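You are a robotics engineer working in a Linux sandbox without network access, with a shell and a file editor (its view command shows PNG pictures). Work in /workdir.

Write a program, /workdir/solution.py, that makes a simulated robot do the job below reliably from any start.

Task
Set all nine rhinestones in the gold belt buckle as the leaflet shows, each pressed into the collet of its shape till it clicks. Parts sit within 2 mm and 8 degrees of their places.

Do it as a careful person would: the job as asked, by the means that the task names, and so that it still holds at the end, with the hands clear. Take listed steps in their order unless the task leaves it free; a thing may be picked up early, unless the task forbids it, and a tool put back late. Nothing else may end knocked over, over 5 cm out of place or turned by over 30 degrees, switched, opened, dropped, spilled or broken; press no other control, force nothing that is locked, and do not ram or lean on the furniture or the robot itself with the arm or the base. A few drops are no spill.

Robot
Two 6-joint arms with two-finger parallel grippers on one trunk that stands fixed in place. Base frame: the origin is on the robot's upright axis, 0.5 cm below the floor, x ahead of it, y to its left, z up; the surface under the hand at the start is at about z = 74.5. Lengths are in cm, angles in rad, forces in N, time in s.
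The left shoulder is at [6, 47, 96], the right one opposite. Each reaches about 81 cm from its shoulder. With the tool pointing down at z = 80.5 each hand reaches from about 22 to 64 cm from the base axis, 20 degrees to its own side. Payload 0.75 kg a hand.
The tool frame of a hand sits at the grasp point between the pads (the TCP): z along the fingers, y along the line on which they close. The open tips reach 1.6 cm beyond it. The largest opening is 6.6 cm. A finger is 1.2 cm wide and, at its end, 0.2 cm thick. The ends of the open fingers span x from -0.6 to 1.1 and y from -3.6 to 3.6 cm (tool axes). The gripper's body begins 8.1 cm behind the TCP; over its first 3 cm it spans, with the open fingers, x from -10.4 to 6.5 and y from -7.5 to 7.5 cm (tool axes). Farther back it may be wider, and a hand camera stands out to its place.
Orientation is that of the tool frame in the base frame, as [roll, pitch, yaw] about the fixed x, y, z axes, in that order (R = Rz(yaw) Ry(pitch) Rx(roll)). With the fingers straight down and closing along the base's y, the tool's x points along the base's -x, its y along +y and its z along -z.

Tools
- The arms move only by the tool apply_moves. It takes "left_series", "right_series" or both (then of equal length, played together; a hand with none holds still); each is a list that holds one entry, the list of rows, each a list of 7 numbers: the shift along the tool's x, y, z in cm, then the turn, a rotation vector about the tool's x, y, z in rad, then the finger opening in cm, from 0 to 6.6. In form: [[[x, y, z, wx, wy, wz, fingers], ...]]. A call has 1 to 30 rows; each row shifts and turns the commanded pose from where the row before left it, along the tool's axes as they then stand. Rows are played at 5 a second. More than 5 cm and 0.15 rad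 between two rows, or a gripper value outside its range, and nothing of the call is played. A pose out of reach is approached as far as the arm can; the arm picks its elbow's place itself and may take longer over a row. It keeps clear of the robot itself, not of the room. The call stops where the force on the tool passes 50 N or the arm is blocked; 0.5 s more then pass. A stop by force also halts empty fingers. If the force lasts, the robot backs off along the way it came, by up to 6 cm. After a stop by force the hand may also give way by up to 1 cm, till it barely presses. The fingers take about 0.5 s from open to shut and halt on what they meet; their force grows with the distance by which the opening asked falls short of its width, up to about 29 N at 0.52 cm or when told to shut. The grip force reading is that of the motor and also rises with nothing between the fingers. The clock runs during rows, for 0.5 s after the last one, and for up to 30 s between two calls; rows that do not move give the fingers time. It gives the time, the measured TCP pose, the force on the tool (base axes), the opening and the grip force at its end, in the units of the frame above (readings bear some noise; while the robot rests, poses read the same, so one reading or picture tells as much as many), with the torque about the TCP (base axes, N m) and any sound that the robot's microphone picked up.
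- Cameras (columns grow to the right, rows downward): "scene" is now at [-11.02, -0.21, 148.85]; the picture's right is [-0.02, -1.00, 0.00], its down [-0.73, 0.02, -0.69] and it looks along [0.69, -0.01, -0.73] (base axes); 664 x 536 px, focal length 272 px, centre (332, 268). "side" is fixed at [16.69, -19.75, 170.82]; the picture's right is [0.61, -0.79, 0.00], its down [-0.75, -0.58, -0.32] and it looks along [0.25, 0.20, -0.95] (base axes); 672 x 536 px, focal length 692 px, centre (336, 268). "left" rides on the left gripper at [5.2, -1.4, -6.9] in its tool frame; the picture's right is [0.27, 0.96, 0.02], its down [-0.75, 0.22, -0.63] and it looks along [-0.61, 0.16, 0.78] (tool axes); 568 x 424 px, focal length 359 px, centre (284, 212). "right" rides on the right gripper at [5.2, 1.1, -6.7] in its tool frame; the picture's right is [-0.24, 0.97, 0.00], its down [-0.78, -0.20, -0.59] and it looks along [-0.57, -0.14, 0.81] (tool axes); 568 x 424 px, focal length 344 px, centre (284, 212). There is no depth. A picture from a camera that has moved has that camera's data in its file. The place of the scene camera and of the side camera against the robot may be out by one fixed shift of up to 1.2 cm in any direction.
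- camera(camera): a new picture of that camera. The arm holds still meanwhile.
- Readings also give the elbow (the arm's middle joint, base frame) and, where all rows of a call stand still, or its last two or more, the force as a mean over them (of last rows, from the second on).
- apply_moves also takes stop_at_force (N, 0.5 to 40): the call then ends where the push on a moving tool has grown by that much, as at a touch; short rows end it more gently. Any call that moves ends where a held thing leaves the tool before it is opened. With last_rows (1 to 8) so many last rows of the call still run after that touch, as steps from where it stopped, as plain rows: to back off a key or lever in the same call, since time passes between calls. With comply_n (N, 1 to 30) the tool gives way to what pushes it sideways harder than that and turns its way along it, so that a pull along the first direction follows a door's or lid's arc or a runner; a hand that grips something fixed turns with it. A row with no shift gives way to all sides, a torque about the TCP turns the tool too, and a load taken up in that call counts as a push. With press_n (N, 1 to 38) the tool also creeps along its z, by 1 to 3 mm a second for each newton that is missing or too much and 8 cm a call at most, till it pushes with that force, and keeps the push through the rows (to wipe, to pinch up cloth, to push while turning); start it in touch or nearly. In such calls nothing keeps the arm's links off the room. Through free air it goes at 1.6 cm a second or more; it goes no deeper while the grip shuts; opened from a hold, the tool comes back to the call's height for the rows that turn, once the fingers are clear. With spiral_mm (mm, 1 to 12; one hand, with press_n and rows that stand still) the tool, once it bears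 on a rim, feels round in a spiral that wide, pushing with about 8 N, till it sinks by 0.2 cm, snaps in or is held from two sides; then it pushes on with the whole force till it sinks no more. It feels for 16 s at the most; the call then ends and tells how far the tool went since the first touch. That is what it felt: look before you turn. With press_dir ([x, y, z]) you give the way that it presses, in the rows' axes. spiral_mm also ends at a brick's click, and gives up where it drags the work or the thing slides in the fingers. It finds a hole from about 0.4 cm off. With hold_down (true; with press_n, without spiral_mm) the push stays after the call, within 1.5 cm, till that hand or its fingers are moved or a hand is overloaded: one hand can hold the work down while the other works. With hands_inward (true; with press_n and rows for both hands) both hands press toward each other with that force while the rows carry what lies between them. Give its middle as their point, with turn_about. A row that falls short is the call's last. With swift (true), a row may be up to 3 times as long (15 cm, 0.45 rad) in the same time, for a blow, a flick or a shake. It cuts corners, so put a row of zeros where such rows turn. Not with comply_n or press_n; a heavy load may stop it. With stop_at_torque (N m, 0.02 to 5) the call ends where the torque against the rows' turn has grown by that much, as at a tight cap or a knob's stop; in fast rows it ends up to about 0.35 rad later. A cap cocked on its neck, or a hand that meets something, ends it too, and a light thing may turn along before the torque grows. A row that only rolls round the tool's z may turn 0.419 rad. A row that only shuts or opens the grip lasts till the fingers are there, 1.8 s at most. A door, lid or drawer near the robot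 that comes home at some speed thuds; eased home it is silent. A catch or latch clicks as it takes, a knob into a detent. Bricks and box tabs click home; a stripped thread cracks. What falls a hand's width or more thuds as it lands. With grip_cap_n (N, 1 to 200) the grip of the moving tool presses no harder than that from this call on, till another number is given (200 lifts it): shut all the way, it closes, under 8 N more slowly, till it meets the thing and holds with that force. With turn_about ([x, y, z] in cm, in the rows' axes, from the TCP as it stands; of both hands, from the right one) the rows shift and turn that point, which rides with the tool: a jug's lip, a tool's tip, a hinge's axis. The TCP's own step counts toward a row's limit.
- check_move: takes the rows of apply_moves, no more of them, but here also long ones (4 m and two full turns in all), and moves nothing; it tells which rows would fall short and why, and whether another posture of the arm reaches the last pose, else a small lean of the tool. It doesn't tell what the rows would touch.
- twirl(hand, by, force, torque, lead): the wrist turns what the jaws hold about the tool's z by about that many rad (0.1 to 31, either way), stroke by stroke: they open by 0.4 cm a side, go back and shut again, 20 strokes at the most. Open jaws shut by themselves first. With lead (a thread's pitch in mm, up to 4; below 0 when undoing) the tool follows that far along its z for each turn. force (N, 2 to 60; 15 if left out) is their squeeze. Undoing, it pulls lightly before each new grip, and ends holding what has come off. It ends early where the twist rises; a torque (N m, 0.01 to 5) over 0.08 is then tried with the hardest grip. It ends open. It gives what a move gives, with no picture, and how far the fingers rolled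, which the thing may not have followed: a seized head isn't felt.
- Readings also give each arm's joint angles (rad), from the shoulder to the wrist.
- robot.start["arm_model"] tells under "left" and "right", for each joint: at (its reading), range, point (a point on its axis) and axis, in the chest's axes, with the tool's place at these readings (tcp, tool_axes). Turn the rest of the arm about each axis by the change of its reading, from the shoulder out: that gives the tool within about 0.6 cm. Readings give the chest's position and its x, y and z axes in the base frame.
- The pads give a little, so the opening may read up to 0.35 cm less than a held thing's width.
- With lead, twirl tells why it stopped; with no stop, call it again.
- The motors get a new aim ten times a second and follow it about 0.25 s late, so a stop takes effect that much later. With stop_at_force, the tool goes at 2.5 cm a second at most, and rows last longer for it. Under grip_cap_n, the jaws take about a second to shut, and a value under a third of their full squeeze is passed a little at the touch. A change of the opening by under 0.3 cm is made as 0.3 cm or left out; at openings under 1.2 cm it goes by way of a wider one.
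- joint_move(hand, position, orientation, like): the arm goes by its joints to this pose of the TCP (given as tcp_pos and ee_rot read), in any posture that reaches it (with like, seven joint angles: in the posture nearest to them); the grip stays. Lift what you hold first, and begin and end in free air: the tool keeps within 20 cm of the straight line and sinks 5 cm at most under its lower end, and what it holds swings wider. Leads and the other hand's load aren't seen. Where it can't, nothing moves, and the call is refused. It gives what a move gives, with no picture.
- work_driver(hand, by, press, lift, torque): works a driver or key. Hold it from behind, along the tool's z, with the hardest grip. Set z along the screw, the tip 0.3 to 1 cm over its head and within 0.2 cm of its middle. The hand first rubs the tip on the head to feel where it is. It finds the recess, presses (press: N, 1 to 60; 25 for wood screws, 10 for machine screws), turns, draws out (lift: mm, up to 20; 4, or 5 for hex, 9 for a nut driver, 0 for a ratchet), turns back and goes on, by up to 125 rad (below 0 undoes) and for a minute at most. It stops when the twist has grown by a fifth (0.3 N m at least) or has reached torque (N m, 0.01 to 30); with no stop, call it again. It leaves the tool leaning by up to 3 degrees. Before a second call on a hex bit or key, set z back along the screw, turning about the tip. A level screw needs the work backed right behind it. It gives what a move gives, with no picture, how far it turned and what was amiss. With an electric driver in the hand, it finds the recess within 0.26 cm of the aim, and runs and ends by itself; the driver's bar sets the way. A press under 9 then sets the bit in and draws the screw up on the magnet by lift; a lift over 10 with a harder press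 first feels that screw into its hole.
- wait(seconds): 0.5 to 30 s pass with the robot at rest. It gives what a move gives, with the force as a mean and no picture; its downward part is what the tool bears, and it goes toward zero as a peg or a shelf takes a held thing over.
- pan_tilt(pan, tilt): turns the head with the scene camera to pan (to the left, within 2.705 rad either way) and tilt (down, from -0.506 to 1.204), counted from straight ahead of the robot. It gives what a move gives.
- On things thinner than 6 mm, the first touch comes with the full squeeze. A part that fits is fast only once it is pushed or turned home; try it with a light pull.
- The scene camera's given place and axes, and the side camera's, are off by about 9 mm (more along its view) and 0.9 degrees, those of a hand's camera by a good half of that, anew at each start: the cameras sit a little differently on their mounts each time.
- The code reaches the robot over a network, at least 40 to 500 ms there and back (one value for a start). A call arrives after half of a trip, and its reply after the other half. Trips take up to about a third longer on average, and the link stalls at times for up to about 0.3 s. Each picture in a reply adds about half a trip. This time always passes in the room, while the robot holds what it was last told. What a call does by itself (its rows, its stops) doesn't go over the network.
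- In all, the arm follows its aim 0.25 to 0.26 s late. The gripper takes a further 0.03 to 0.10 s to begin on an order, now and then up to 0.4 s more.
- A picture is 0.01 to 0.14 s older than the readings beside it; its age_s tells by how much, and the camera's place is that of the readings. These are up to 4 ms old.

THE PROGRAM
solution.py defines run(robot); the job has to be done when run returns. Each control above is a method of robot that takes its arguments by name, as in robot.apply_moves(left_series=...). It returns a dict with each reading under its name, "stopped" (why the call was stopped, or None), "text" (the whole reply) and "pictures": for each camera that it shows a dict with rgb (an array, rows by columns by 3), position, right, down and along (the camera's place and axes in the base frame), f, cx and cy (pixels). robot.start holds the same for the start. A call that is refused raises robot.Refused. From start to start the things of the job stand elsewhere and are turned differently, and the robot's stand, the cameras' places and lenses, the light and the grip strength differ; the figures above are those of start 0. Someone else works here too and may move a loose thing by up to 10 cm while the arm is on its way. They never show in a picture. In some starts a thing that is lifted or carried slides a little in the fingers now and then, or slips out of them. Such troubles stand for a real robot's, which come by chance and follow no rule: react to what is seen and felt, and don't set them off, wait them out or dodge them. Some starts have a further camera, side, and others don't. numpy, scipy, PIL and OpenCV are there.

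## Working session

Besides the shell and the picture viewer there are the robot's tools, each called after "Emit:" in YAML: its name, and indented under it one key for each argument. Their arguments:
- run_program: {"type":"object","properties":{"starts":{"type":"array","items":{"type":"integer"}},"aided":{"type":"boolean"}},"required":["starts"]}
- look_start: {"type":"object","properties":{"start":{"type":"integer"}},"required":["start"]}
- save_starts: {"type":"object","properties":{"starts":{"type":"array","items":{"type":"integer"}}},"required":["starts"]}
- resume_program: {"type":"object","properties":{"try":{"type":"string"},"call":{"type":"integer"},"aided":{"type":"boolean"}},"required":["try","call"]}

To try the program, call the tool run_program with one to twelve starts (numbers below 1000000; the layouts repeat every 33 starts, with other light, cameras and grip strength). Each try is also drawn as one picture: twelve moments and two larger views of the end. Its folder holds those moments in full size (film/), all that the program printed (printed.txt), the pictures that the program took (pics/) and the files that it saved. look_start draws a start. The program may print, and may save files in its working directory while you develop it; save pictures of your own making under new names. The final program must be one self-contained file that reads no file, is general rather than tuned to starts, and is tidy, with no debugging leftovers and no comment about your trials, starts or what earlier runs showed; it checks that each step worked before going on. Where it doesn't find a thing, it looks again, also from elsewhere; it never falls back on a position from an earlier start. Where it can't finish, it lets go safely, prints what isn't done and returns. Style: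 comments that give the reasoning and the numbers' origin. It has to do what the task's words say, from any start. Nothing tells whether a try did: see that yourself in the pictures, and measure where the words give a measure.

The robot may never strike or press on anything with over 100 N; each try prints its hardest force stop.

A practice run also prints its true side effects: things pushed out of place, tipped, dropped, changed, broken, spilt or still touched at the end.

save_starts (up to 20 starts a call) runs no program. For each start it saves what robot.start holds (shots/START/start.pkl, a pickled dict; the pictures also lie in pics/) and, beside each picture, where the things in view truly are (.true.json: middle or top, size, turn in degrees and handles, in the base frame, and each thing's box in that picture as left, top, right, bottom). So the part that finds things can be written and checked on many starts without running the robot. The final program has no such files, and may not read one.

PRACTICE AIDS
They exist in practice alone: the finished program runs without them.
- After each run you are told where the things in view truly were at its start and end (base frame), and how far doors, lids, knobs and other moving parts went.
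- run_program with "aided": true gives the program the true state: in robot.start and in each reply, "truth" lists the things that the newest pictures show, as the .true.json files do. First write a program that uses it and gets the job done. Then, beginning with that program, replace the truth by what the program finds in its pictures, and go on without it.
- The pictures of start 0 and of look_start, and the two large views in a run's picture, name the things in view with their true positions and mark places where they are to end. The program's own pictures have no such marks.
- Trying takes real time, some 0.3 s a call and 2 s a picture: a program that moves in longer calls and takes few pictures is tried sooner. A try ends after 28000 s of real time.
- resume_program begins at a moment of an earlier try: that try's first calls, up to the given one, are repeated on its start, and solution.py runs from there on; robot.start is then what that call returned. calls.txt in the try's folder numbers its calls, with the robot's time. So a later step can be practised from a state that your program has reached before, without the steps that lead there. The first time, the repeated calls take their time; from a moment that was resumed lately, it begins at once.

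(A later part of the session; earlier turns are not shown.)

```bash
cd /workdir && awk -F'[][]' '$2>=293 && $2<=475' runs/021_start37/log.txt | grep -vE "settle|fit_buckle|lying|calibrated|TEXT|relay " | cut -c1-230; cat runs/021_start37/printed.txt | head -20
```

```text
[293] == advance pointed purple [37.65   7.532 74.339] t 648.0
[299] measure pointed purple [37.75  7.56 74.51] tilt 0.0 misfit 0.268 | err [0.85 0.26 0.01] -1.0 true tilt 0
[299] direct 0.52 left (6.5625, 0) lean 24.0
[302] before pointed purple [37.72  7.56 74.51] tilt 0.0 misfit 0.469 | err [0.82 0.26 0.01] -1.0 true tilt 0
[306] gripped 1.18 1.271 0.933 [-0.083 -0.066 -0.033] [-2.93  4.57  1.16] [-1.03   0.932  1.158  0.325  1.301  1.014]
[311] held pointed purple [50.63  1.25 78.35] tilt 0.7 misfit 0.22 | err [0.93 0.35 0.05] 0.0 true tilt 0
[311]   moved in hand [ 0.012  0.028 -0.002 -0.004 -0.011 -0.034]
[311]   refit [ 0.029  0.053 -0.     0.    -0.001 -0.   ]
[318]   touch [0.14  0.033 0.062] 1.28
[320]   touch [ 0.064 -0.006  0.063] 1.56
[320] landed [ 0.064 -0.006  0.063] [-4.84  5.28  1.56]
[321]   TRUE [-0.82 -0.38  0.26] yaw 0.1 tilt 1 [76.7, 77.9]
[323] == advance pointed purple [50.781  1.172 77.245] t 714.4
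[327]   refit [-0.011  0.034 -0.002 -0.    -0.001  0.004]
[327] seated pointed purple [50.79  1.26 77.38] tilt 0.0 misfit 0.637 | err [0.89 0.36 0.08] -3.2 true tilt 0
[327] in collet -0.069 0.013 0.137 -0.04 0.637
[327] pressing left 0.327 18.908
[331]   refit None
[338]   touch [ 0.01  -0.058  0.007] 1.8
[339]   press 5 [-3.78  3.28  5.23] [-0.008 -0.065 -0.008]
[340]   press 8 [-1.67  1.33  9.47] [ 0.002 -0.076 -0.037]
[341]   press 11 [ 1.33 -1.37 13.18] [ 0.02  -0.069 -0.047]
[342]   press 14 [ 1.68 -1.84 15.31] [ 0.02  -0.069 -0.047]
[343]   press 17 [-1.42  0.87 19.13] [-0.032 -0.002 -0.102]
[344]   press 20 [-1.12  0.95 22.03] [-0.043  0.019 -0.112]
[345]   press 23 [-0.84  0.39 23.77] [-0.033  0.05  -0.122]
[348] PRINT Setback: the left arm stopped: stopped in row 3 (left hand): the force on the tool passed its limit at 50 N (the readings are from after the stop); the commanded pose is now the measured one
[348] == advance pointed purple [50.787  1.259 77.316] t 759.5
[352]   refit [-0.042 -0.027  0.014  0.002  0.001 -0.006]
[352] seated pointed purple [50.74  1.24 77.14] tilt 0.0 misfit 1.151 | err [ 0.94  0.44 -0.06] -2.7 true tilt 0
[352] in collet -0.014 0.028 -0.101 -0.025 1.151
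[352] pressing left 0.351 18.908
[356]   refit [ 0.059 -0.029  0.011 -0.    -0.     0.003]
[358]   touch [-0.014 -0.146 -0.108] 1.62
[361]   touch [ 0.107  0.075 -0.118] 0.76
[365]   touch [ 0.009 -0.023 -0.115] 1.0
[366]   press 5 [-2.39  2.44  4.57] [ 0.046 -0.06  -0.123]
[367]   press 8 [-2.87  2.87  8.46] [ 0.046 -0.06  -0.133]
[368]   press 11 [ 0.38 -1.19 13.34] [ 0.056 -0.065 -0.15 ]
[369]   press 14 [ 2.49 -3.64 16.32] [ 0.046 -0.059 -0.147]
[370]   press 17 [-1.36  0.85 18.72] [ 0.047 -0.054 -0.149]
[371]   press 20 [-1.9   1.55 20.99] [ 0.047 -0.052 -0.151]
[372]   press 23 [ 0.25 -0.4  27.49] [ 0.057 -0.054 -0.16 ]
[373]   press 26 [ 1.44 -1.48 28.41] [ 0.057 -0.044 -0.16 ]
[374]   press 29 [ 5.79 -6.25 34.72] [ 0.056 -0.039 -0.157]
[375]   press 32 [-3.2   2.36 34.5 ] [ 0.057 -0.028 -0.136]
[376]   press 34 [-2.89  3.1  34.06] [ 0.038 -0.002 -0.128]
[377]   press 36 [-1.04  1.09 36.81] [ 0.018  0.026 -0.135]
[378]   press 38 [ 4.27 -4.3  38.81] [ 0.018  0.016 -0.145]
[379]   press 40 [ 5.83 -7.06 46.88] [ 0.028  0.021 -0.152]
[382]   TRUE [-0.7  -0.37  0.16] yaw 1.0 tilt 0 [76.6, 77.8]
[382] PRINT Setback: the pointed purple stone didn't click
[382] == advance pointed purple [50.739  1.245 77.078] t 815.9
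[386]   refit [-0.02   0.096  0.011 -0.     0.     0.01 ]
[386] seated pointed purple [50.87  1.21 77.25] tilt 0.0 misfit 0.682 | err [0.87 0.41 0.05] -3.3 true tilt 0
[386] in collet -0.019 0.004 0.012 -0.049 0.682
[386] pressing right 0.578 23.491
[394]   refit [ 0.081 -0.019 -0.011  0.002 -0.001  0.001]
[397]   touch [ 0.047  0.039 -0.05 ] 0.44
[398]   press 5 [-1.2  -2.06  4.23] [ 0.014  0.026 -0.121]
[399]   press 8 [-3.77 -4.33  9.74] [ 0.041  0.047 -0.132]
[400]   press 11 [-0.26 -0.45 13.63] [ 0.044  0.036 -0.141]
[401]   press 14 [ 0.25 -0.26 16.33] [ 0.047  0.026 -0.138]
[402]   press 17 [ 1.49  1.27 19.41] [ 0.044  0.014 -0.133]
[403]   press 20 [ 2.31  2.23 24.43] [ 0.054  0.004 -0.142]
[404]   press 23 [ 3.42  3.93 27.97] [ 0.057 -0.005 -0.139]
[405]   press 26 [-1.35 -2.03 30.59] [ 0.067 -0.016 -0.131]
[406]   press 29 [ 4.99  5.29 35.43] [ 0.07  -0.037 -0.099]
[407]   press 32 [ 4.49  4.55 38.63] [ 0.067 -0.046 -0.1  ]
[408]   press 34 [ 2.68  2.77 41.08] [ 0.08  -0.047 -0.099]
[409]   press 36 [ 1.64  1.15 42.23] [ 0.081 -0.056 -0.088]
[410]   press 38 [ 2.32  1.9  43.87] [ 0.08  -0.068 -0.091]
[413]   TRUE [-0.85 -0.21  0.16] yaw 0.4 tilt 0 [76.6, 77.8]
[413] PRINT Setback: the pointed purple stone didn't click
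[418] inspect [-0.108  0.013 -0.004  0.001 -0.004 -0.002]
[418]   shows oblong red (0, 0) 0 20
[418]   shows square green (-3.519, 0) 0 20
[418]   shows square green (3.519, 0) 0 13
[418]   shows pointed purple (-6.5625, 0) 0 0
[450] == advance pointed purple [50.867  1.214 77.191] t 933.1
[454]   refit [ 0.076 -0.011 -0.001 -0.    -0.001  0.001]
[454] seated pointed purple [50.91  1.12 77.21] tilt 0.0 misfit 1.238 | err [0.91 0.22 0.01] 0.2 true tilt 0
[454] in collet 0.021 0.055 -0.025 0.012 1.238
[459] before pointed purple [50.81  1.24 77.2 ] tilt 0.0 misfit 1.179 | err [ 0.81  0.34 -0.  ] 0.1 true tilt 0
[463] gripped 1.18 1.315 0.795 [-0.013 -0.067  0.042] [-3.53  3.09  2.43] [-0.845  1.053  0.79   0.196  1.04  -0.729]
[467] PRINT Setback: the left arm stopped: stopped in row 5 (left hand): the held thing left the tool; the commanded pose is now the measured one
[467] == advance pointed purple [45.833  1.715 76.979] t 972.9
[471] noted pointed purple [49.545  1.233 76.979] 1.202
[471] noted pointed purple [52.326 14.435 76.979] 0.558
[471] PRINT Setback: the pointed purple stone isn't where it was
[473] inspect [-0.038 -0.064  0.649  0.002 -0.005 -0.191]
[473]   shows oblong red (0, 0) 0 20
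[473]   shows square green (-3.519, 0) 0 20
[473]   shows square green (3.519, 0) 0 20
[473]   shows pointed purple (-6.5625, 0) 0 20
Setback: the pointed purple stone doesn't show from the side
Setback: the left arm stopped: stopped in row 3 (left hand): the force on the tool passed its limit at 50 N (the readings are from after the stop); the commanded pose is now the measured one
Setback: the pointed purple stone didn't click
Setback: the pointed purple stone didn't click
Setback: the left arm stopped: stopped in row 5 (left hand): the held thing left the tool; the commanded pose is now the measured one
Setback: the pointed purple stone isn't where it was
Setback: the pointed purple stone didn't click
Setback: the pointed purple stone didn't click
Setback: the pointed purple stone didn't click
Setback: the fingers didn't shut on the stone alone
Setback: something lies on the pointed purple stone's collet
Setback: the pointed purple stone isn't where it was
Setback: the pointed purple stone didn't click
Setback: the pointed purple stone didn't click
Setback: the pointed purple stone didn't click
Setback: the round pink stone didn't click
Setback: the round pink stone didn't click
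Setback: the round pink stone didn't click
Setback: the fingers didn't shut on the stone alone
Setback: the round pink stone didn't click
```

```bash
cd /workdir && awk -F'[][]' '$2>=344 && $2<=349' runs/021_start37/log.txt | cut -c1-1200; grep -E "TRUE|CLICK" runs/021_start37/log.txt | head -20; sed -n 340,350p runs/021_start37/calls.txt | cut -c1-400; cat dev/hooks.py
```

```text
[344]   press 20 [-1.12  0.95 22.03] [-0.043  0.019 -0.112]
[345]   press 23 [-0.84  0.39 23.77] [-0.033  0.05  -0.122]
[346] TEXT heard: snap | stops so far: 1, the hardest at 50 N | stopped in row 3 (left hand): the force on the tool passed its limit at 50 N (the readings are from after the stop); the commanded pose is now the measured one
[347] TEXT stops so far: 1, the hardest at 50 N
[348] TEXT stops so far: 1, the hardest at 50 N
[348] PRINT Setback: the left arm stopped: stopped in row 3 (left hand): the force on the tool passed its limit at 50 N (the readings are from after the stop); the commanded pose is now the measured one
[348] == advance pointed purple [50.787  1.259 77.316] t 759.5
[349] TEXT stops so far: 1, the hardest at 50 N
[106]   TRUE [-0.92 -0.28  0.26] yaw -0.1 tilt 1 [76.7, 77.9]
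[126] CLICK oblong red (0, 0)
[128]   TRUE [-0.87 -0.35  0.16] yaw -0.2 tilt 0 [76.6, 77.8]
[151]   TRUE [-0.91 -0.31  0.26] yaw 0.8 tilt 1 [76.7, 78.0]
[171] CLICK square green (-3.519, 0)
[173]   TRUE [-0.79 -0.32  0.16] yaw -0.3 tilt 0 [76.6, 77.8]
[194]   TRUE [-0.83 -0.27  0.26] yaw -0.1 tilt 0 [76.7, 77.9]
[218] CLICK square green (3.519, 0)
[220]   TRUE [-0.81 -0.27  0.16] yaw 0.4 tilt 0 [76.6, 77.8]
[248]   TRUE [-0.79 -0.34  0.26] yaw 1.4 tilt 1 [76.7, 77.9]
[269] CLICK pointed purple (-6.5625, 0)
[271]   TRUE [-0.76 -0.34  0.16] yaw 0.1 tilt 0 [76.6, 77.8]
[321]   TRUE [-0.82 -0.38  0.26] yaw 0.1 tilt 1 [76.7, 77.9]
[382]   TRUE [-0.7  -0.37  0.16] yaw 1.0 tilt 0 [76.6, 77.8]
[413]   TRUE [-0.85 -0.21  0.16] yaw 0.4 tilt 0 [76.6, 77.8]
[578]   TRUE [-1.03 -0.42 -0.04] yaw 0.5 tilt 1 [76.3, 77.6]
[608]   TRUE [-1.03 -0.22 -0.14] yaw 3.5 tilt 0 [76.3, 77.5]
[635]   TRUE [-1.03 -0.22 -0.14] yaw 3.5 tilt 0 [76.3, 77.5]
[666]   TRUE [-1.03 -0.22 -0.14] yaw 2.5 tilt 0 [76.3, 77.5]
[705]   TRUE [-14.03  12.22  -2.24] yaw 2.5 tilt 0 [74.2, 75.4]
340 750.6 s apply_moves
341 751.8 s apply_moves
342 753.0 s apply_moves
343 754.2 s apply_moves
344 755.4 s apply_moves
345 756.6 s apply_moves
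346 757.6 s apply_moves
347 758.7 s apply_moves
348 759.5 s joint_move
349 761.9 s apply_moves
350 761.9 s camera


# ===== development hooks =====
import pickle as _pk, builtins as _bi, traceback as _tb, time as _time
np.set_printoptions(precision=3, suppress=True, linewidth=250)
_S = dict(lines=[], truth={}, t=0, orders=[], photos=[], fits=[], tiles=[], calls=0)
def log(*a):
    _S['lines'].append(f"[{_S['calls']}] " + ' '.join(str(round(float(v), 3) if isinstance(v, (float, np.floating)) else v) for v in a))
def print(*a):
    log('PRINT', *a); _bi.print(*a)
def _truth(r):
    if r.get('truth'):
        _S['stones'] = [t for t in r['truth'] if 'rhinestone' in t['name']] or _S.get('stones', [])
        for t in r['truth']: _S['truth'][t['name']] = t
def dev_read(arm, r):
    _S['t'] = r['t']; _truth(r)
    extra = [l for l in r['text'].split('\n') if l.strip() and not l.startswith(('t:', 'left_', 'right_', 'chest', 'head', 'truth', 'left joints', 'right joints'))]
    if extra and _S['calls'] > 2: log('TEXT', ' | '.join(extra)[:300])
def dev_order(arm, angles):
    _S['orders'].append((_S['calls'], arm.side, np.array(angles), arm.joints, arm.force))
def dev_photo(arm, p, data):
    p.call = _S['calls']
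    _S['photos'].append(dict(call=p.call, side=arm.side, pose=p.pose, tool=arm.tool, joints=arm.joints, opening=arm.opening, cast=np.median(arm.casts, axis=0), data={k: v for k, v in data.items() if k != 'rgb'}, stones=_S.get('stones')))
def _near(kind, pt):
    c = [t for t in _S.get('stones', []) if kind.name in t['name']]
    return min(c, key=lambda t: np.linalg.norm(np.array(t['centre']) - pt)) if c else None
def _tile(pic, kind, pose, scale, o, text):
    uv = pic.project(carry(pose, MIDDLE)); w = pic.pixels_per_cm(pose[:3, 3]) * 2.3; N = 190; sc = N / (2 * w)
    im = cv2.warpAffine((255 * (pic.rgb.clip(0, 255) / 255) ** .7).astype(np.uint8), np.array([[1 / sc, 0, uv[0] - w], [0, 1 / sc, uv[1] - w]]), (N, N), flags=cv2.INTER_CUBIC | cv2.WARP_INVERSE_MAP)
    if o is not None:
        cv2.polylines(im, [cv2.convexHull(((pic.project(carry(pose, kind.corners * scale)) - uv + w) * sc * 16).astype(np.int32))], True, (0, 255, 255), 1, cv2.LINE_AA, 4)
        for q in (o - uv + w) * sc: cv2.circle(im, tuple(int(v * 16) for v in q), 12, (255, 255, 255), -1, cv2.LINE_AA, 4)
    cv2.putText(im, f'{pic.call} {text}', (2, 12), 0, .45, (0, 255, 0), 1); _S['tiles'].append(im)
def dev_fit(job, tag, kind, pose, sights, misfit):
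    m = carry(pose, [0, 0, .61]); t = _near(kind, m); per = 360 / len(kind.turns)
    log(tag, kind.name, m.round(2), 'tilt', round(np.degrees(tilt_of(pose)), 1), 'misfit', misfit, *(['| err', (m - t['centre']).round(2), round((np.degrees(yaw_of(pose)) - t['yaw'] + per / 2) % per - per / 2, 1), 'true tilt', t['tilt']] if t else []))
    _S['fits'].append(dict(tag=tag, kind=kind.name, pose=pose, sights=[(p.call, o) for p, o in sights], truth=t, scale=job.bench.scale, misfit=misfit))
    for p, o in sights: _tile(p, kind, pose, job.bench.scale, o, f'{tag} {misfit:.2f}')
def dev_truth(job, arm, stone, seat):
    if 'stones' not in _S: return
    p = arm.photograph(); t = _near(stone.kind, seat[:3, 3]); per = 360 / len(stone.kind.turns)
    log('  TRUE', (np.array(t['centre']) - carry(seat, [0, 0, .61])).round(2), 'yaw', round((t['yaw'] - np.degrees(yaw_of(seat)) + per / 2) % per - per / 2, 1), 'tilt', t['tilt'], t['foot_top_z'])
    _tile(p, stone.kind, seat, 1, None, 'check')
class _Robot:
    def __init__(s, r): s._r = r; s.start = r.start; s.Refused = r.Refused
    def __getattr__(s, n):
        def f(**k):
            _S['calls'] += 1; r = getattr(s._r, n)(**k); _truth(r); return r
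        return f
_run = run
_init = Job.__init__
def _keep(s, robot): _S['job'] = s; _init(s, robot)
Job.__init__ = _keep
def run(robot):
    t0 = _time.process_time()
    try: _run(_Robot(robot))
    except Exception: log(_tb.format_exc()); raise
    finally:
        log('END t', _S['t'], 'cpu', _time.process_time() - t0)
        open('log.txt', 'w').write('\n'.join(_S['lines']) + '\n')
        j = _S['job']; b = j.bench
        _pk.dump(dict(orders=_S['orders'], photos=_S['photos'], fits=_S['fits'], truth=_S['truth'], arms={a.side: (a.offsets, a.mount, a.given_mount) for a in j.arms}, bench=b and (b.buckle, b.scale, b.leaflet)), open('log.pkl', 'wb'))
        T = _S['tiles']
        for k in range(0, len(T), 48):
            t = T[k:k + 48]; t += [t[0] * 0] * (-len(t) % 8)
            cv2.imwrite(f'tiles{k // 48}.png', np.vstack([np.hstack(t[i:i + 8]) for i in range(0, len(t), 8)])[:, :, ::-1])
def dev_sight(picture, stone, outline):
    if len(outline) < 12: _tile(picture, stone.kind, stone.pose, 1, None, 'NOT SEEN')
```

```bash
cd /workdir && grep -E "==|PRINT|CLICK" runs/021_start39/log.txt | cut -c1-200; grep -c "stops so far" runs/0{18,20,21}*/log.txt | grep -v ":0"; grep -h "heard" runs/0{18,20,21}*/log.txt | sed 's/^\[[0-9]*\] //' | cut -c1-60 | sort | uniq -c
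```

```text
[82] PRINT Left out a view: there is no view of the place
[86] == advance oblong red [ 38.427 -12.143  74.217] t 248.9
[112] == advance oblong red [48.605 -1.859 76.792] t 308.0
[134] CLICK oblong red (0, 0)
[138] == advance square green [39.605 -1.775 74.217] t 359.1
[170] == advance square green [48.265  1.592 76.818] t 435.8
[186] CLICK square green (-3.519, 0)
[188] == advance square green [46.057 24.359 74.217] t 473.1
[215] == advance square green [49.009 -5.417 76.792] t 538.6
[241] CLICK square green (3.519, 0)
[245] == advance pointed purple [35.199 -6.643 74.217] t 611.1
[266] == advance pointed purple [49.13  -8.413 76.714] t 664.4
[297] PRINT Setback: the pointed purple stone didn't click
[297] == advance pointed purple [49.128 -8.498 76.915] t 722.0
[321] CLICK pointed purple (6.5625, 0)
[323] == advance pointed purple [33.894  3.011 74.217] t 777.4
[346] == advance pointed purple [48.002  4.717 76.766] t 834.5
[366] CLICK pointed purple (-6.5625, 0)
[370] == advance round pink [56.746  5.406 74.217] t 880.4
[393] == advance round pink [45.098 -0.166 76.862] t 934.8
[410] CLICK round pink (-1.997, -3.233)
[412] == advance round pink [58.205 -9.647 74.217] t 973.7
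[444] == advance round pink [45.603 -4.081 76.869] t 1053.1
[461] CLICK round pink (1.997, -3.233)
[463] == advance round pink [37.541  6.134 74.217] t 1092.6
[500] == advance round pink [52.003 -3.448 76.749] t 1191.8
[522] CLICK round pink (1.997, 3.233)
[524] == advance round pink [ 50.368 -16.854  74.217] t 1235.3
[555] == advance round pink [51.582  0.512 76.78 ] t 1309.0
[590] PRINT Setback: the round pink stone didn't click
[590] == advance round pink [51.603  0.469 76.783] t 1376.1
[623] PRINT Setback: the round pink stone didn't click
[623] == advance round pink [51.654  0.479 76.844] t 1438.1
[644] CLICK round pink (-1.997, 3.233)
runs/021_start37/log.txt:1686
      1 TEXT heard: pop | stops so far: 1, the hardest at 50 N
      1 TEXT heard: pop | stops so far: 2, the hardest at 51 N
    261 TEXT heard: snap
      1 TEXT heard: snap | stops so far: 1, the hardest at 50 N | st
```

```bash
cd /workdir && cat src/00_head.py src/10_geometry.py src/20_shapes.py src/30_picture.py
```

```text
"""Sets nine rhinestones in a belt buckle, in the leaflet's order.

The arms are soft and their readings are off by far more than a collet's 1 mm of
play. So each hand first views the buckle from several postures, which shows the
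errors of its joints and its camera. After that, every stone goes through the same
loop: look how it lies, then press it home if it lies in its collet, else put it
into one, else lay it where it can be gripped better. A slip, a missed grip or a
stone that someone moved only means one more round of that loop. A stone counts as
set when its click was heard and a later picture shows it in its collet.
"""

import itertools

import cv2
import numpy as np
from scipy.ndimage import map_coordinates
from scipy.optimize import least_squares, minimize
from scipy.spatial import ConvexHull
from scipy.spatial.distance import pdist
from scipy.spatial.transform import Rotation

# ---------------------------------------------------------------------------
# Poses are 4 x 4 matrices; lengths are in cm, angles in rad.
# ---------------------------------------------------------------------------


def shift(x=0.0, y=0.0, z=0.0):
    pose = np.eye(4)
    pose[:3, 3] = x, y, z
    return pose


def about(axis, angle):
    """A turn about the axis 0, 1 or 2."""
    i, j = (axis + 1) % 3, (axis + 2) % 3
    pose = np.eye(4)
    pose[i, i] = pose[j, j] = np.cos(angle)
    pose[j, i] = np.sin(angle)
    pose[i, j] = -pose[j, i]
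    return pose


def as_pose(vector):
    """Six numbers, a shift and a rotation vector, as a pose."""
    pose = shift(*vector[:3])
    pose[:3, :3] = cv2.Rodrigues(np.array(vector[3:], float))[0]
    return pose


def as_vector(pose):
    return np.r_[pose[:3, 3], Rotation.from_matrix(pose[:3, :3]).as_rotvec()]


def inverse(pose):
    back = np.eye(4)
    back[:3, :3] = pose[:3, :3].T
    back[:3, 3] = -pose[:3, 3] @ pose[:3, :3]
    return back


def carry(pose, points):
    return np.asarray(points, float) @ pose[:3, :3].T + pose[:3, 3]


def unit(vectors):
    return vectors / np.maximum(np.linalg.norm(vectors, axis=-1, keepdims=True), 1e-9)


def at_height(points, z):
    points = np.asarray(points, float)
    return np.concatenate([points, np.full(points.shape[:-1] + (1,), z)], axis=-1)


def tilt_of(pose):
    return np.arccos(np.clip(pose[2, 2], -1, 1))


def yaw_of(pose):
    return np.arctan2(pose[1, 0], pose[0, 0])


def apart(a, b):
    """The level distance between two points."""
    return np.hypot(a[0] - b[0], a[1] - b[1])


def pointing(heading, lean, roll=0.0):
    """The tool's turn with its x (the camera's side) toward heading and the fingers
    pointing down, toward that side by lean. The line on which they close slopes by roll."""
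    return about(2, heading) @ about(0, np.pi + roll) @ about(1, lean)


# ---------------------------------------------------------------------------
# The arm's links, as robot.start["arm_model"] gives them. The six joints are
# counted the right arm's way round for both arms.
# ---------------------------------------------------------------------------

SHOULDER = {"left": np.array([6.0, 47.0, 96.0]), "right": np.array([6.0, -47.0, 96.0])}
UPPER_ARM, FOREARM, HAND = 30.58, 30.0, 20.0
CRANK = 0.1957  # the elbow sits this far round from the upper arm's own line


def forward(side, q):
    upper = about(2, q[0]) @ about(1, q[1] + CRANK)
    elbow = SHOULDER[side] + UPPER_ARM * upper[:3, 2]
    wrist = shift(*elbow) @ about(2, q[0]) @ about(1, q[1] + q[2]) @ shift(z=FOREARM)
    return wrist @ about(2, q[3]) @ about(1, q[4]) @ about(2, q[5]) @ shift(z=HAND)


def joints_for(side, tool):
    """The elbow-up, wrist-down joint angles for a tool pose; None if too far."""
    wrist = tool[:3, 3] - HAND * tool[:3, 2] - SHOULDER[side]
    span = np.linalg.norm(wrist)
    cosine = (span ** 2 - UPPER_ARM ** 2 - FOREARM ** 2) / (2 * UPPER_ARM * FOREARM)
    if abs(cosine) > 1:
        return None
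    bend = np.arccos(cosine)
    waist = np.arctan2(wrist[1], wrist[0])
    upper = np.arccos(wrist[2] / span) - np.arctan2(FOREARM * np.sin(bend), UPPER_ARM + FOREARM * cosine)
    m = (about(2, waist) @ about(1, upper + bend)).T @ tool
    return np.array([waist, upper - CRANK, bend + CRANK, np.arctan2(m[1, 2], m[0, 2]),
                     tilt_of(m), np.arctan2(m[2, 1], -m[2, 0])])


# ---------------------------------------------------------------------------
# Shapes, measured with the hand cameras for a buckle 16.25 cm long. Buckle,
# block and stones share one scale, which the program measures anew.
# The buckle's x runs along it; its origin is the middle of its face.
# ---------------------------------------------------------------------------

BUCKLE = np.array([8.12, 4.91])  # half axes
BLOCK = np.array([9.75, 6.45])  # half sides of the block that cradles it
BOARD = 1.1  # the height of the boards on which some stones lie
FACE_HEIGHT = 2.7  # of the buckle's face over the table
WALL, FLARE, WALL_WIDTH = 0.383, 0.06, 0.198  # a collet's wall
GIRDLE, STONE_HEIGHT = 0.79, 1.2  # a stone's sides are upright as far as the girdle
PROUD = 0.2  # how far over its seat a stone rests in its collet till it is pressed
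MIDDLE = np.array([0.0, 0.0, 0.55])  # of a stone, from the middle of its flat back


def octagon(a, b, corner):
    half = np.array([[a, b - corner], [a - corner, b], [corner - a, b], [-a, b - corner]])
    return np.r_[half, -half]


def navette(width, flank, tip):
    half = np.array([[width, 0], flank, tip, [-tip[0], tip[1]], [-flank[0], flank[1]]])
    return np.r_[half, -half]


def circle(count):
    angles = (np.arange(count) + 0.5) * 2 * np.pi / count
    return np.c_[np.cos(angles), np.sin(angles)]


def mirrored(x, y):
    return sorted(set(itertools.product((x, -x), (y, -y))))


class Kind:
    """One cut of stone and its collets.

    colour: hue, its tolerance and the least saturation of a pixel;
    saturation: the range of a whole stone's upper quartile, which parts red from pink;
    turns: in how many ways it fits its collet;
    faces: the sides to grip it by: each one's direction (degrees), its cost, and by
    how many degrees the fingers may be askew to it before the stone squirts out."""

    def __init__(self, name, colour, saturation, foot, collet, places, turns, faces):
        self.name, self.colour, self.saturation = name, colour, saturation
        # The hues from the stone's own up to 28 degrees short of the gold's: their middle and tolerance.
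        low, high = (colour[0] - colour[1], 375) if colour[0] > 180 else (71, colour[0] + colour[1])
        self.tinge = (low + high) / 2, (high - low) / 2
        self.foot, self.collet, self.places = foot, collet, places
        self.turns, self.round = np.arange(turns) * 2 * np.pi / turns, turns > 4
        self.faces = [(np.radians(angle), cost, np.radians(askew)) for angle, cost, askew in faces]
        self.area = ConvexHull(foot).volume
        self.corners = np.r_[at_height(foot, 0.0), at_height(foot, GIRDLE),
                             at_height(0.8 * foot, 1.02), at_height(0.5 * foot, STONE_HEIGHT)]
        self.hull, self.span = ConvexHull(self.corners), pdist(self.corners).max()


# In the leaflet's order. A pointed stone's ends are only 3 mm wide: a poor grip.
KINDS = [
    Kind("oblong red", (355, 14, 0.36), (0.64, 1.1), octagon(1.04, 1.51, 0.47),
         octagon(1.084, 1.561, 0.502), mirrored(0, 0), 2, [(0, 0, 25), (90, 0, 20)]),
    Kind("square green", (145, 45, 0.22), (0.4, 1.1), octagon(0.85, 0.85, 0.19),
         octagon(0.894, 0.894, 0.213), mirrored(3.519, 0), 4, [(0, 0, 40)]),
    Kind("pointed purple", (270, 28, 0.28), (0.42, 1.1), navette(0.66, [0.49, 0.765], [0.135, 1.275]),
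         navette(0.702, [0.539, 0.775], [0.174, 1.32]), mirrored(6.5625, 0), 2,
         [(-12.3, 0, 35), (12.3, 0, 35), (90, 2, 8)]),
    Kind("round pink", (335, 24, 0.22), (0.36, 0.68), 0.707 * circle(12),
         0.752 * circle(12), mirrored(1.997, 3.233), 12, [(0, 0, 90)]),
]


def wall_cuts():
    """Cuts through the collets' walls, about every 0.3 cm. Gives each cut's four
    corners (inner foot, inner top, outer top, outer foot) and the wall's direction."""
    cuts, directions = [], []
    for kind in KINDS:
        for place, (a, b) in itertools.product(kind.places, zip(kind.collet, np.roll(kind.collet, -1, 0))):
            along = unit(b - a)
            outward = np.outer([0, FLARE, WALL_WIDTH, WALL_WIDTH], [along[1], -along[0]])
            count = max(1, int(np.linalg.norm(b - a) / 0.3))
            for point in np.linspace(a, b, count + 2)[1:-1]:
                cuts.append(np.c_[point + place + outward, [0, WALL, WALL, 0]])
                directions.append([*along, 0])
    return np.array(cuts), np.array(directions)


CUTS, CUT_DIRECTIONS = wall_cuts()

# The hand, in the tool's axes, as the other hand's camera shows it. A finger is a
# wedge between two rectangles; their y counts from half the opening.
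FINGER_END = np.array([[-0.17, 0.0, 1.6], [0.78, 0.14, 1.6]])
FINGER_ROOT = np.array([[-2.38, 0.62, -4.5], [2.05, 2.81, -4.5]])
FINGER = np.array([low + (high - low) * [u, v, 0] for low, high in np.linspace(FINGER_END, FINGER_ROOT, 25)
                   for u, v in itertools.product((0, 0.5, 1), repeat=2)])
TIP = np.array([0.3, 0.0, 1.6])
BODY = np.array([*itertools.product((-2.5, 2.5), np.linspace(-7.5, 7.5, 7), (-7.6,)),  # the rail
                 *itertools.product((-10.5, -8, -5.5), (-2.3, 0, 2.3), (-9.6,)),  # the rear bracket
                 *itertools.product((-12, -9), (-2.3, 2.3), (-12.5, -15)),
                 *itertools.product((4, 6.6), (-2.8, 0, 2.8), (-6.3, -9.3)),  # the camera
                 *itertools.product((-6.5, 6.5), (-4.5, 4.5), (-14, -18, -22))])  # the wrist


def finger(opening, sign):
    return (FINGER + [0, opening / 2, 0]) * [1, sign, 1]


# ---------------------------------------------------------------------------
# Pictures
# ---------------------------------------------------------------------------


def sample(image, pixels, order=1):
    """The image's values at pixels (..., 2); zero outside it."""
    return map_coordinates(image, [pixels[..., 1], pixels[..., 0]], order=order)


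def disc(radius):
    return cv2.getStructuringElement(cv2.MORPH_ELLIPSE, (2 * radius + 1, 2 * radius + 1))


def colour_cast(rgb):
    """A camera's gain per colour, from the near-grey pixels (table, block, paper)."""
    pixels = rgb[::3, ::3].reshape(-1, 3).astype(np.float32)
    top = pixels.max(1)
    grey = pixels[(pixels.min(1) > 0.7 * top) & (top > 50) & (top < 245)]
    if len(grey) < 100:
        return np.ones(3, np.float32)
    return np.median(grey / grey.mean(1, keepdims=True), axis=0)


class Picture:
    """A white-balanced picture and the pose of its camera (right, down, along)."""

    def __init__(self, data, cast):
        self.rgb = cv2.GaussianBlur(np.asarray(data["rgb"], np.float32) / cast, (0, 0), 0.6)
        self.hue, self.saturation, self.value = cv2.split(cv2.cvtColor(self.rgb, cv2.COLOR_RGB2HSV))
        self.f = data["f"]
        self.centre = np.array([data["cx"], data["cy"]]) - 0.5  # a pixel's middle is its index
        self.pose = shift(*data["position"])
        axes = np.array([data["right"], data["down"], data["along"]]).T
        self.pose[:3, :3] = Rotation.from_matrix(axes).as_matrix()
        self.hidden = np.zeros(self.hue.shape, np.uint8)  # where known things show, such as fingers

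    def project(self, points):
        local = carry(inverse(self.pose), points)
        return local[..., :2] / np.maximum(local[..., 2:], 0.2) * self.f + self.centre

    def hide(self, corners):
        self.hide_patch(self.project(corners).round().astype(np.int32))

    def hide_patch(self, pixels):
        """Marks the hull of some pixels, and three pixels round it, as not to be used."""
        hull = cv2.convexHull(pixels)
        cv2.polylines(cv2.fillConvexPoly(self.hidden, hull, 1), [hull], True, 1, 6)

    def rays(self, pixels):
        return unit(at_height((pixels - self.centre) / self.f, 1.0) @ self.pose[:3, :3].T)

    def on_level(self, pixels, z):
        """Where the rays through pixels meet the level z (far away if they don't)."""
        rays = self.rays(pixels)
        return self.pose[:3, 3] + rays * (z - self.pose[2, 3]) / np.minimum(rays[..., 2:], -1e-3)

    def pixels_per_cm(self, point):
        return self.f / max(carry(inverse(self.pose), point)[2], 0.2)

    def plan(self, image, frame, half, step):
        """The image laid out on the x-y plane of frame, rows along its y."""
        x, y = np.meshgrid(*(np.arange(-round(h / step), round(h / step) + 1) * step for h in half))
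        pixels = self.project(carry(frame, at_height(np.dstack([x, y]), 0.0)))
        return cv2.remap(image.astype(np.float32), pixels.astype(np.float32), None, cv2.INTER_LINEAR)

    def coloured(self, hue, within, saturation, levels=14):
        """The pixels of a colour. With under 14 grey levels of it, a dark pixel's hue may be only grain."""
        off = np.abs((self.hue - hue + 180) % 360 - 180)
        strong = (self.saturation > saturation) & (self.saturation * self.value > levels)
        return ((off < within) & strong).astype(np.uint8)

    def gold(self):
        return self.coloured(43, 17, 0.45)
```

```bash
cd /workdir && cat src/40_buckle.py src/50_stonefit.py; sed -n 34,50p src/70_bench.py
```

```text
# ---------------------------------------------------------------------------
# The buckle and the leaflet in a picture
# ---------------------------------------------------------------------------


def spot_buckle(picture, level):
    """The rough pose of a gold oval of the buckle's size on a dark ground, or None."""
    step, half = 0.2, np.array([30.0, 50.0])
    frame = shift(50.0, 0.0, level)  # all of the table that the arms reach
    gold = (picture.plan(picture.gold(), frame, half, step) > 0.5).astype(np.uint8)
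    gold = cv2.morphologyEx(cv2.morphologyEx(gold, cv2.MORPH_CLOSE, disc(2)), cv2.MORPH_OPEN, disc(3))
    best, best_score = None, 0.0
    for contour in cv2.findContours(gold, cv2.RETR_LIST, cv2.CHAIN_APPROX_NONE)[0]:
        m = cv2.moments(cv2.convexHull(contour))
        if m["m00"] * step ** 2 < 50:
            continue
        spread, axes = np.linalg.eigh(np.array([[m["mu20"], m["mu11"]], [m["mu11"], m["mu02"]]]) / m["m00"])
        size = 2 * step * np.sqrt(spread[::-1])  # an ellipse's half axes are twice its deviations
        along = axes[:, 1] * (-1 if axes[1, 1] > 0 else 1)
        pose = frame @ shift(*(np.array([m["m10"], m["m01"]]) / m["m00"] * step - half))
        pose = pose @ about(2, np.arctan2(along[1], along[0]))
        inside, around = (np.median(sample(picture.value, picture.project(carry(pose, at_height(ring, 0)))))
                          for ring in (0.7 * size * circle(60), (size + 0.7) * circle(60)))
        # The leaflet's drawings are ovals too, but darker than the paper round them.
        score = 0.3 + (inside - around) / (inside + around + 1) - 2 * np.abs(np.log(size / BUCKLE)).max()
        if score > best_score:
            best, best_score = pose, score
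    return best


def lock_on_buckle(picture, guess, scale):
    """Draws a pose that is up to 2 cm off to within a few pixels: first by the gold
    oval's edge, then by the collets' rims, on pictures that are less and less blurred."""
    gold = cv2.morphologyEx(picture.gold(), cv2.MORPH_CLOSE, disc(2))
    middle = picture.project(guess[:3, 3])
    contours = cv2.findContours(gold, cv2.RETR_EXTERNAL, cv2.CHAIN_APPROX_NONE)[0]
    if not contours:
        return guess
    oval = np.zeros_like(gold)
    cv2.fillPoly(oval, [max(contours, key=lambda c: cv2.pointPolygonTest(cv2.convexHull(c), middle, True))], 1)
    light = np.log(picture.rgb[..., :2].mean(2) + 20)
    edges = np.minimum(np.hypot(cv2.Sobel(light, -1, 1, 0), cv2.Sobel(light, -1, 0, 1)), 0.6)
    edges *= cv2.erode(oval, disc(6))
    rim, walls = at_height(BUCKLE * circle(200), 0) * scale, CUTS.mean(1) * scale
    units = np.array([1, 1, 1, 1 / 8, 1 / 8, 1 / 8])  # a turn counts as far as it moves the buckle's ends

    def mean_at(image, points, x):
        pixels = picture.project(carry(guess @ as_pose(x * units), points))
        return sample(image, np.clip(pixels, 0, np.array(image.shape[::-1]) - 1)).mean()

    def mismatch(x, soft_oval, soft_edges, grow):
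        step = mean_at(soft_oval, rim / grow, x) - mean_at(soft_oval, rim * grow, x)
        return 0.003 * x @ x - step - mean_at(soft_edges, walls, x)

    x = np.zeros(6)
    for blur, oval_weight, edge_weight in ((14, 1, 0), (7, 1, 1), (3.5, 0.2, 3), (2, 0.2, 3)):
        soft = (oval_weight * cv2.GaussianBlur(oval.astype(float), (0, 0), blur),
                edge_weight * cv2.GaussianBlur(edges.astype(float), (0, 0), blur), 1 + 0.006 * blur)
        x = minimize(mismatch, x, soft, method="BFGS", options={"eps": 1e-3, "maxiter": 40}).x
    return guess @ as_pose(x * units)


def wall_edges(picture, pose, scale, reach):
    """Seeks the collets' edges within reach pixels of where pose puts them. Gives the
    model's points, the edges' normals in the picture, and where along these they lie."""
    cuts = picture.project(carry(pose, CUTS * scale))
    along = unit(picture.project(carry(pose, (CUTS[:, 1] + 0.05 * CUT_DIRECTIONS) * scale)) - cuts[:, 1])
    normals = along[:, ::-1] * [-1, 1]
    normals *= np.sign(((cuts[:, 2] - cuts[:, 1]) * normals).sum(1))[:, None]
    across = (cuts * normals[:, None]).sum(2)
    # A wall's side shows as a dark band; its two edges part only if it is 3 pixels wide.
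    shown = np.diff(across, axis=1)[:, ::2] > 3
    bare = cv2.erode(cv2.morphologyEx(picture.gold(), cv2.MORPH_CLOSE, disc(7)) & ~picture.hidden, disc(2))
    shown = np.repeat(shown & (sample(bare, cuts, 0) > 0).reshape(-1, 2, 2).all(2), 2, axis=1)
    offsets = np.arange(-reach - 0.7, reach + 0.71, 0.1)
    light = sample(picture.rgb[..., :2].mean(2), cuts[:, :, None] + normals[:, None, None] * offsets[:, None])
    steps = (light[..., 14:] - light[..., :-14]) * np.array([-1, 1, -1, 1])[:, None]
    if reach > 2:  # a wide search could mix up the edges, so it moves a cut's edges together
        steps = np.repeat((steps * shown[..., None]).sum(1, keepdims=True), 4, axis=1)
    best = steps.argmax(2)
    cut, edge = np.nonzero(shown & (steps.max(2) > 8) & (best > 0) & (best < steps.shape[2] - 1))
    return CUTS[cut, edge] * scale, normals[cut], across[cut, edge] + offsets[7:-7][best[cut, edge]]


def fit_buckle(picture, guess, scale, spread, least):
    """The buckle's pose from its collets' edges, or None unless at least that many bear it out.
    spread tells how far it may be from guess: three shifts and three turns."""
    def errors(x, points, normals, found):
        pixels = picture.project(carry(guess @ as_pose(x * spread), points))
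        return np.r_[(pixels * normals).sum(1) - found, x]

    x = np.zeros(6)
    for reach in (7, 5, 3, 1.8):
        edges = wall_edges(picture, guess @ as_pose(x * spread), scale, reach)
        if len(edges[0]) < least:
            return None
        result = least_squares(errors, x, args=edges, loss="cauchy", f_scale=0.7)
        x = result.x
    log("fit_buckle", len(edges[0]), np.median(np.abs(result.fun)), x * spread)  #DEV
    # A true fit is good to a fifth of a pixel; chance edges lie about one pixel off.
    return guess @ as_pose(x * spread) if np.median(np.abs(result.fun)) < 0.45 else None


# The leaflet leans back at 70 degrees. Its dark drawings, on a card 42 cm wide:
# middle (from the middle of its foot) and half sides.
LEAFLET_SLOPE = np.radians(70)
DRAWINGS = np.array([[12.4, 7.1, 6.7, 4.3], [-2.5, 7.8, 6.7, 3.4], [-14.7, 20, 4.4, 2.2], [-4.9, 18.9, 5.4, 4.4]])


def spot_leaflet(picture, buckle):
    """The pose of the leaflet's foot, from its coloured drawings on white paper."""
    colourful = cv2.GaussianBlur(np.clip(picture.saturation, 0.12, 0.45), (0, 0), 1.0).astype(float)
    rings = np.array([[d[:2] + (d[2:] + grow) * circle(20) for d in DRAWINGS] for grow in (-0.9, 0.9)])
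    rings = carry(about(0, LEAFLET_SLOPE), at_height(rings, 0))

    def foot(x):
        return shift(*(buckle[:3, 3] + [x[0], x[1], -FACE_HEIGHT])) @ about(2, x[2] - np.pi / 2)

    def mismatch(x):
        inside, outside = sample(colourful, picture.project(carry(foot(x), rings * x[3])))
        return (outside - inside).mean()

    grid = itertools.product(np.arange(8, 23, 1.5), np.arange(-18, 19, 1.5), np.arange(-0.36, 0.4, 0.12), (0.95, 1.02))
    return foot(minimize(mismatch, min(grid, key=mismatch), method="Nelder-Mead").x)


# ---------------------------------------------------------------------------
# A stone's pose from its outline
# ---------------------------------------------------------------------------


def patches(mask):
    """The pixels of each patch of a mask. Highlights split a stone's colour, so two pixels' gaps are bridged."""
    count, labels, boxes, _ = cv2.connectedComponentsWithStats(cv2.dilate(mask, disc(1)))
    for label in range(1, count):
        x, y, width, height, area = boxes[label]
        if area > 60:
            box = np.s_[y:y + height, x:x + width]
            yield (np.argwhere((labels[box] == label) & (mask[box] > 0))[:, ::-1] + [x, y]).astype(np.int32)


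def blobs(picture, kind, level):
    """The pixels of each patch of a kind's colour that is no larger than such a stone at about that level.
    A larger one may be a stone run together with reddish wood; it is parted by stricter bounds on the colour."""
    hue, within, least = kind.colour
    # Next to gold, the facets that mirror it take on a hue between the stone's and its own.
    tinged = picture.coloured(*kind.tinge, 0.2, levels=6) & cv2.dilate(cv2.erode(picture.gold(), disc(1)), disc(11))
    unparted, found = 1 - picture.hidden, []
    for strictness in (0.0, 0.06, 0.12, 0.18):
        mask = picture.coloured(hue, within * (1 - 2 * strictness), least + strictness) & unparted
        mask = cv2.morphologyEx(mask, cv2.MORPH_OPEN, np.ones((2, 2)))
        if not strictness:
            mask |= cv2.morphologyEx(tinged & unparted & cv2.dilate(mask, disc(9)), cv2.MORPH_OPEN, disc(1))
        unparted = np.zeros_like(mask)
        for pixels in patches(mask):
            distance = np.linalg.norm(picture.on_level(pixels.mean(0), level) - picture.pose[:3, 3])
            if pdist(picture.rays(cv2.convexHull(pixels)[:, 0])).max() * distance > 1.25 * kind.span:
                unparted[pixels[:, 1], pixels[:, 0]] = 1
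            elif kind.saturation[0] < np.percentile(sample(picture.saturation, pixels, 0), 75) < kind.saturation[1]:
                found.append(pixels)
    return found


def outline_of(picture, pixels):
    """Sub-pixel points on a patch's rim, leaving out what borders on something hidden."""
    hull = cv2.convexHull(pixels)[:, 0].astype(float)
    hull = np.r_[hull, hull[:1]]
    run = np.r_[0, np.cumsum(np.linalg.norm(np.diff(hull, axis=0), axis=1))]
    steps = np.linspace(0, run[-1], 72, endpoint=False)
    points = np.c_[np.interp(steps, run, hull[:, 0]), np.interp(steps, run, hull[:, 1])]
    normals = unit(np.roll(points, -2, 0) - np.roll(points, 2, 0))[:, ::-1] * [1, -1]
    # The colour mask is good to two pixels; the edge is where the colour changes fastest.
    offsets = np.arange(-3.0, 3.01, 0.125)
    line = points[:, None] + normals[:, None] * offsets[:, None]
    colour = np.dstack([sample(picture.rgb[..., c], line) for c in range(3)])
    change = colour[:, 12:] - colour[:, :-12]
    # Facets differ in brightness and the rim in colour, so brightness counts less.
    strength = np.linalg.norm(change - 0.7 * change.mean(2, keepdims=True), axis=2)
    best = strength.argmax(1)
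    points = points + normals * offsets[6:-6][best, None]
    clear = sample(1.0 - picture.hidden, points + 2 * normals) > 0.99
    return points[clear & (best > 0) & (best < strength.shape[1] - 1) & (strength.max(1) > 5)]


def outline_errors(corners, picture, outline):
    """How far (pixels) each outline point lies outside the picture of a convex body."""
    hull = picture.project(corners)
    hull = hull[cv2.convexHull(hull.astype(np.float32), returnPoints=False)[:, 0]]
    normals = unit(np.roll(hull, -1, 0) - hull)[:, ::-1] * [1, -1]
    return (outline @ normals.T - (hull * normals).sum(1)).max(1)


def plain_corners(kind, pose, picture):
    """The corners of those faces that show their colour. A face that the camera
    grazes within 16 degrees mirrors the table and may or may not be seen."""
    eye = carry(inverse(pose), picture.pose[:3, 3])
    facing = (unit(eye - kind.corners[kind.hull.simplices].mean(1)) * kind.hull.equations[:, :3]).sum(1)
    return np.unique(kind.hull.simplices[facing > 0.28])


def fit_stone(kind, scale, sights, guess, spread, slack=0.0, axes=np.eye(3)):
    """The pose at which a stone shows the outlines of sights [(picture, outline)], and
    the mean misfit in pixels. spread tells how far it may be from guess: three shifts
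    and three turns about its middle, along axes. Each picture may be slack pixels off."""
    middle = shift(*carry(guess, MIDDLE))
    middle[:3, :3] = axes
    corners = kind.corners * scale

    def pose_at(x):
        return middle @ as_pose(x[:6] * spread) @ inverse(middle) @ guess

    def misses(x, plain):
        placed, off = carry(pose_at(x), corners), []
        for (picture, outline), sure, slip in zip(sights, plain, x[6:].reshape(-1, 2) * slack):
            outer = outline_errors(placed, picture, outline + slip)
            inner = outline_errors(placed[sure], picture, outline + slip)
            off.append(np.maximum(outer, 0) + np.minimum(inner, 0))
        return np.concatenate(off)

    def errors(x, plain):
        # Beyond half a pixel, a point is more and more likely a facet's edge: its pull fades.
        off = misses(x, plain)
        return np.r_[np.sign(off) * np.sqrt(np.log1p((off / 0.5) ** 2)) * 0.6, x]

    x = np.zeros(6 + 2 * len(sights))
    for _ in range(2):
        plain = [plain_corners(kind, pose_at(x), picture) for picture, _ in sights]
        x = least_squares(errors, x, args=(plain,), max_nfev=15, ftol=1e-3).x
    return pose_at(x), np.minimum(np.abs(misses(x, plain)), 3).mean()


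def crossing(sights):
    """The point nearest to the rays through the middles of the outlines."""
    across = [np.eye(3) - np.outer(ray, ray) for ray in (p.rays(o.mean(0)) for p, o in sights)]
    return np.linalg.solve(sum(across), sum(a @ p.pose[:3, 3] for a, (p, _) in zip(across, sights)))


def fit_lying_stone(kind, scale, sights):
    """A loose stone's pose and misfit. It is taken to lie flat on its back unless another
    attitude fits clearly better: leaning by more than a collet will right, on a side, face down."""
    middle = shift(*crossing(sights))

    def rough(pose):
        placed = carry(pose, kind.corners * scale)
        return sum(np.abs(outline_errors(placed, *sight)).mean() for sight in sights)

    def best_of(attitudes, tries, tilt):
        poses = [middle @ about(2, yaw) @ attitude @ shift(*-MIDDLE)
                 for attitude in attitudes for yaw in np.arange(0, 2 * np.pi, 0.27)]
        fits = [fit_stone(kind, scale, sights, pose, [0.5, 0.5, 0.5, tilt, tilt, 0.3], slack=1.0)
                for pose in sorted(poses, key=rough)[:tries]]
        return min(fits, key=lambda fit: fit[1])

    flat = best_of([np.eye(4)], 2, 0.0)
    sides = [about(1, np.pi / 2) @ about(2, angle) for angle in (0, np.pi / 2)]
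    other = min(best_of([np.eye(4)], 1, 0.3), best_of(sides, 4, 0.2), best_of([about(0, np.pi)], 1, 0.1),
                key=lambda fit: fit[1])
    log("lying", kind.name, flat[1], other[1], np.degrees(tilt_of(other[0])))  #DEV
    return other if other[1] < 0.7 * flat[1] - 0.05 and tilt_of(other[0]) > 0.22 else (flat[0], min(flat[1], other[1]))


    def __init__(self, buckle, leaflet):
        self.buckle, self.scale = buckle, 1.0
        self.leaflet = shift(*-buckle[:3, 3]) @ leaflet  # from the buckle: the scene camera's error drops out
        self.loose = []
        self.filled = {}  # place: the stone that clicked in there
        self.boards = []  # boxes for those beside the stone last measured

    @property
    def centre(self):
        return self.buckle[:3, 3]

    @property
    def table(self):
        return self.centre[2] - FACE_HEIGHT * self.scale

    @property
    def page(self):
```

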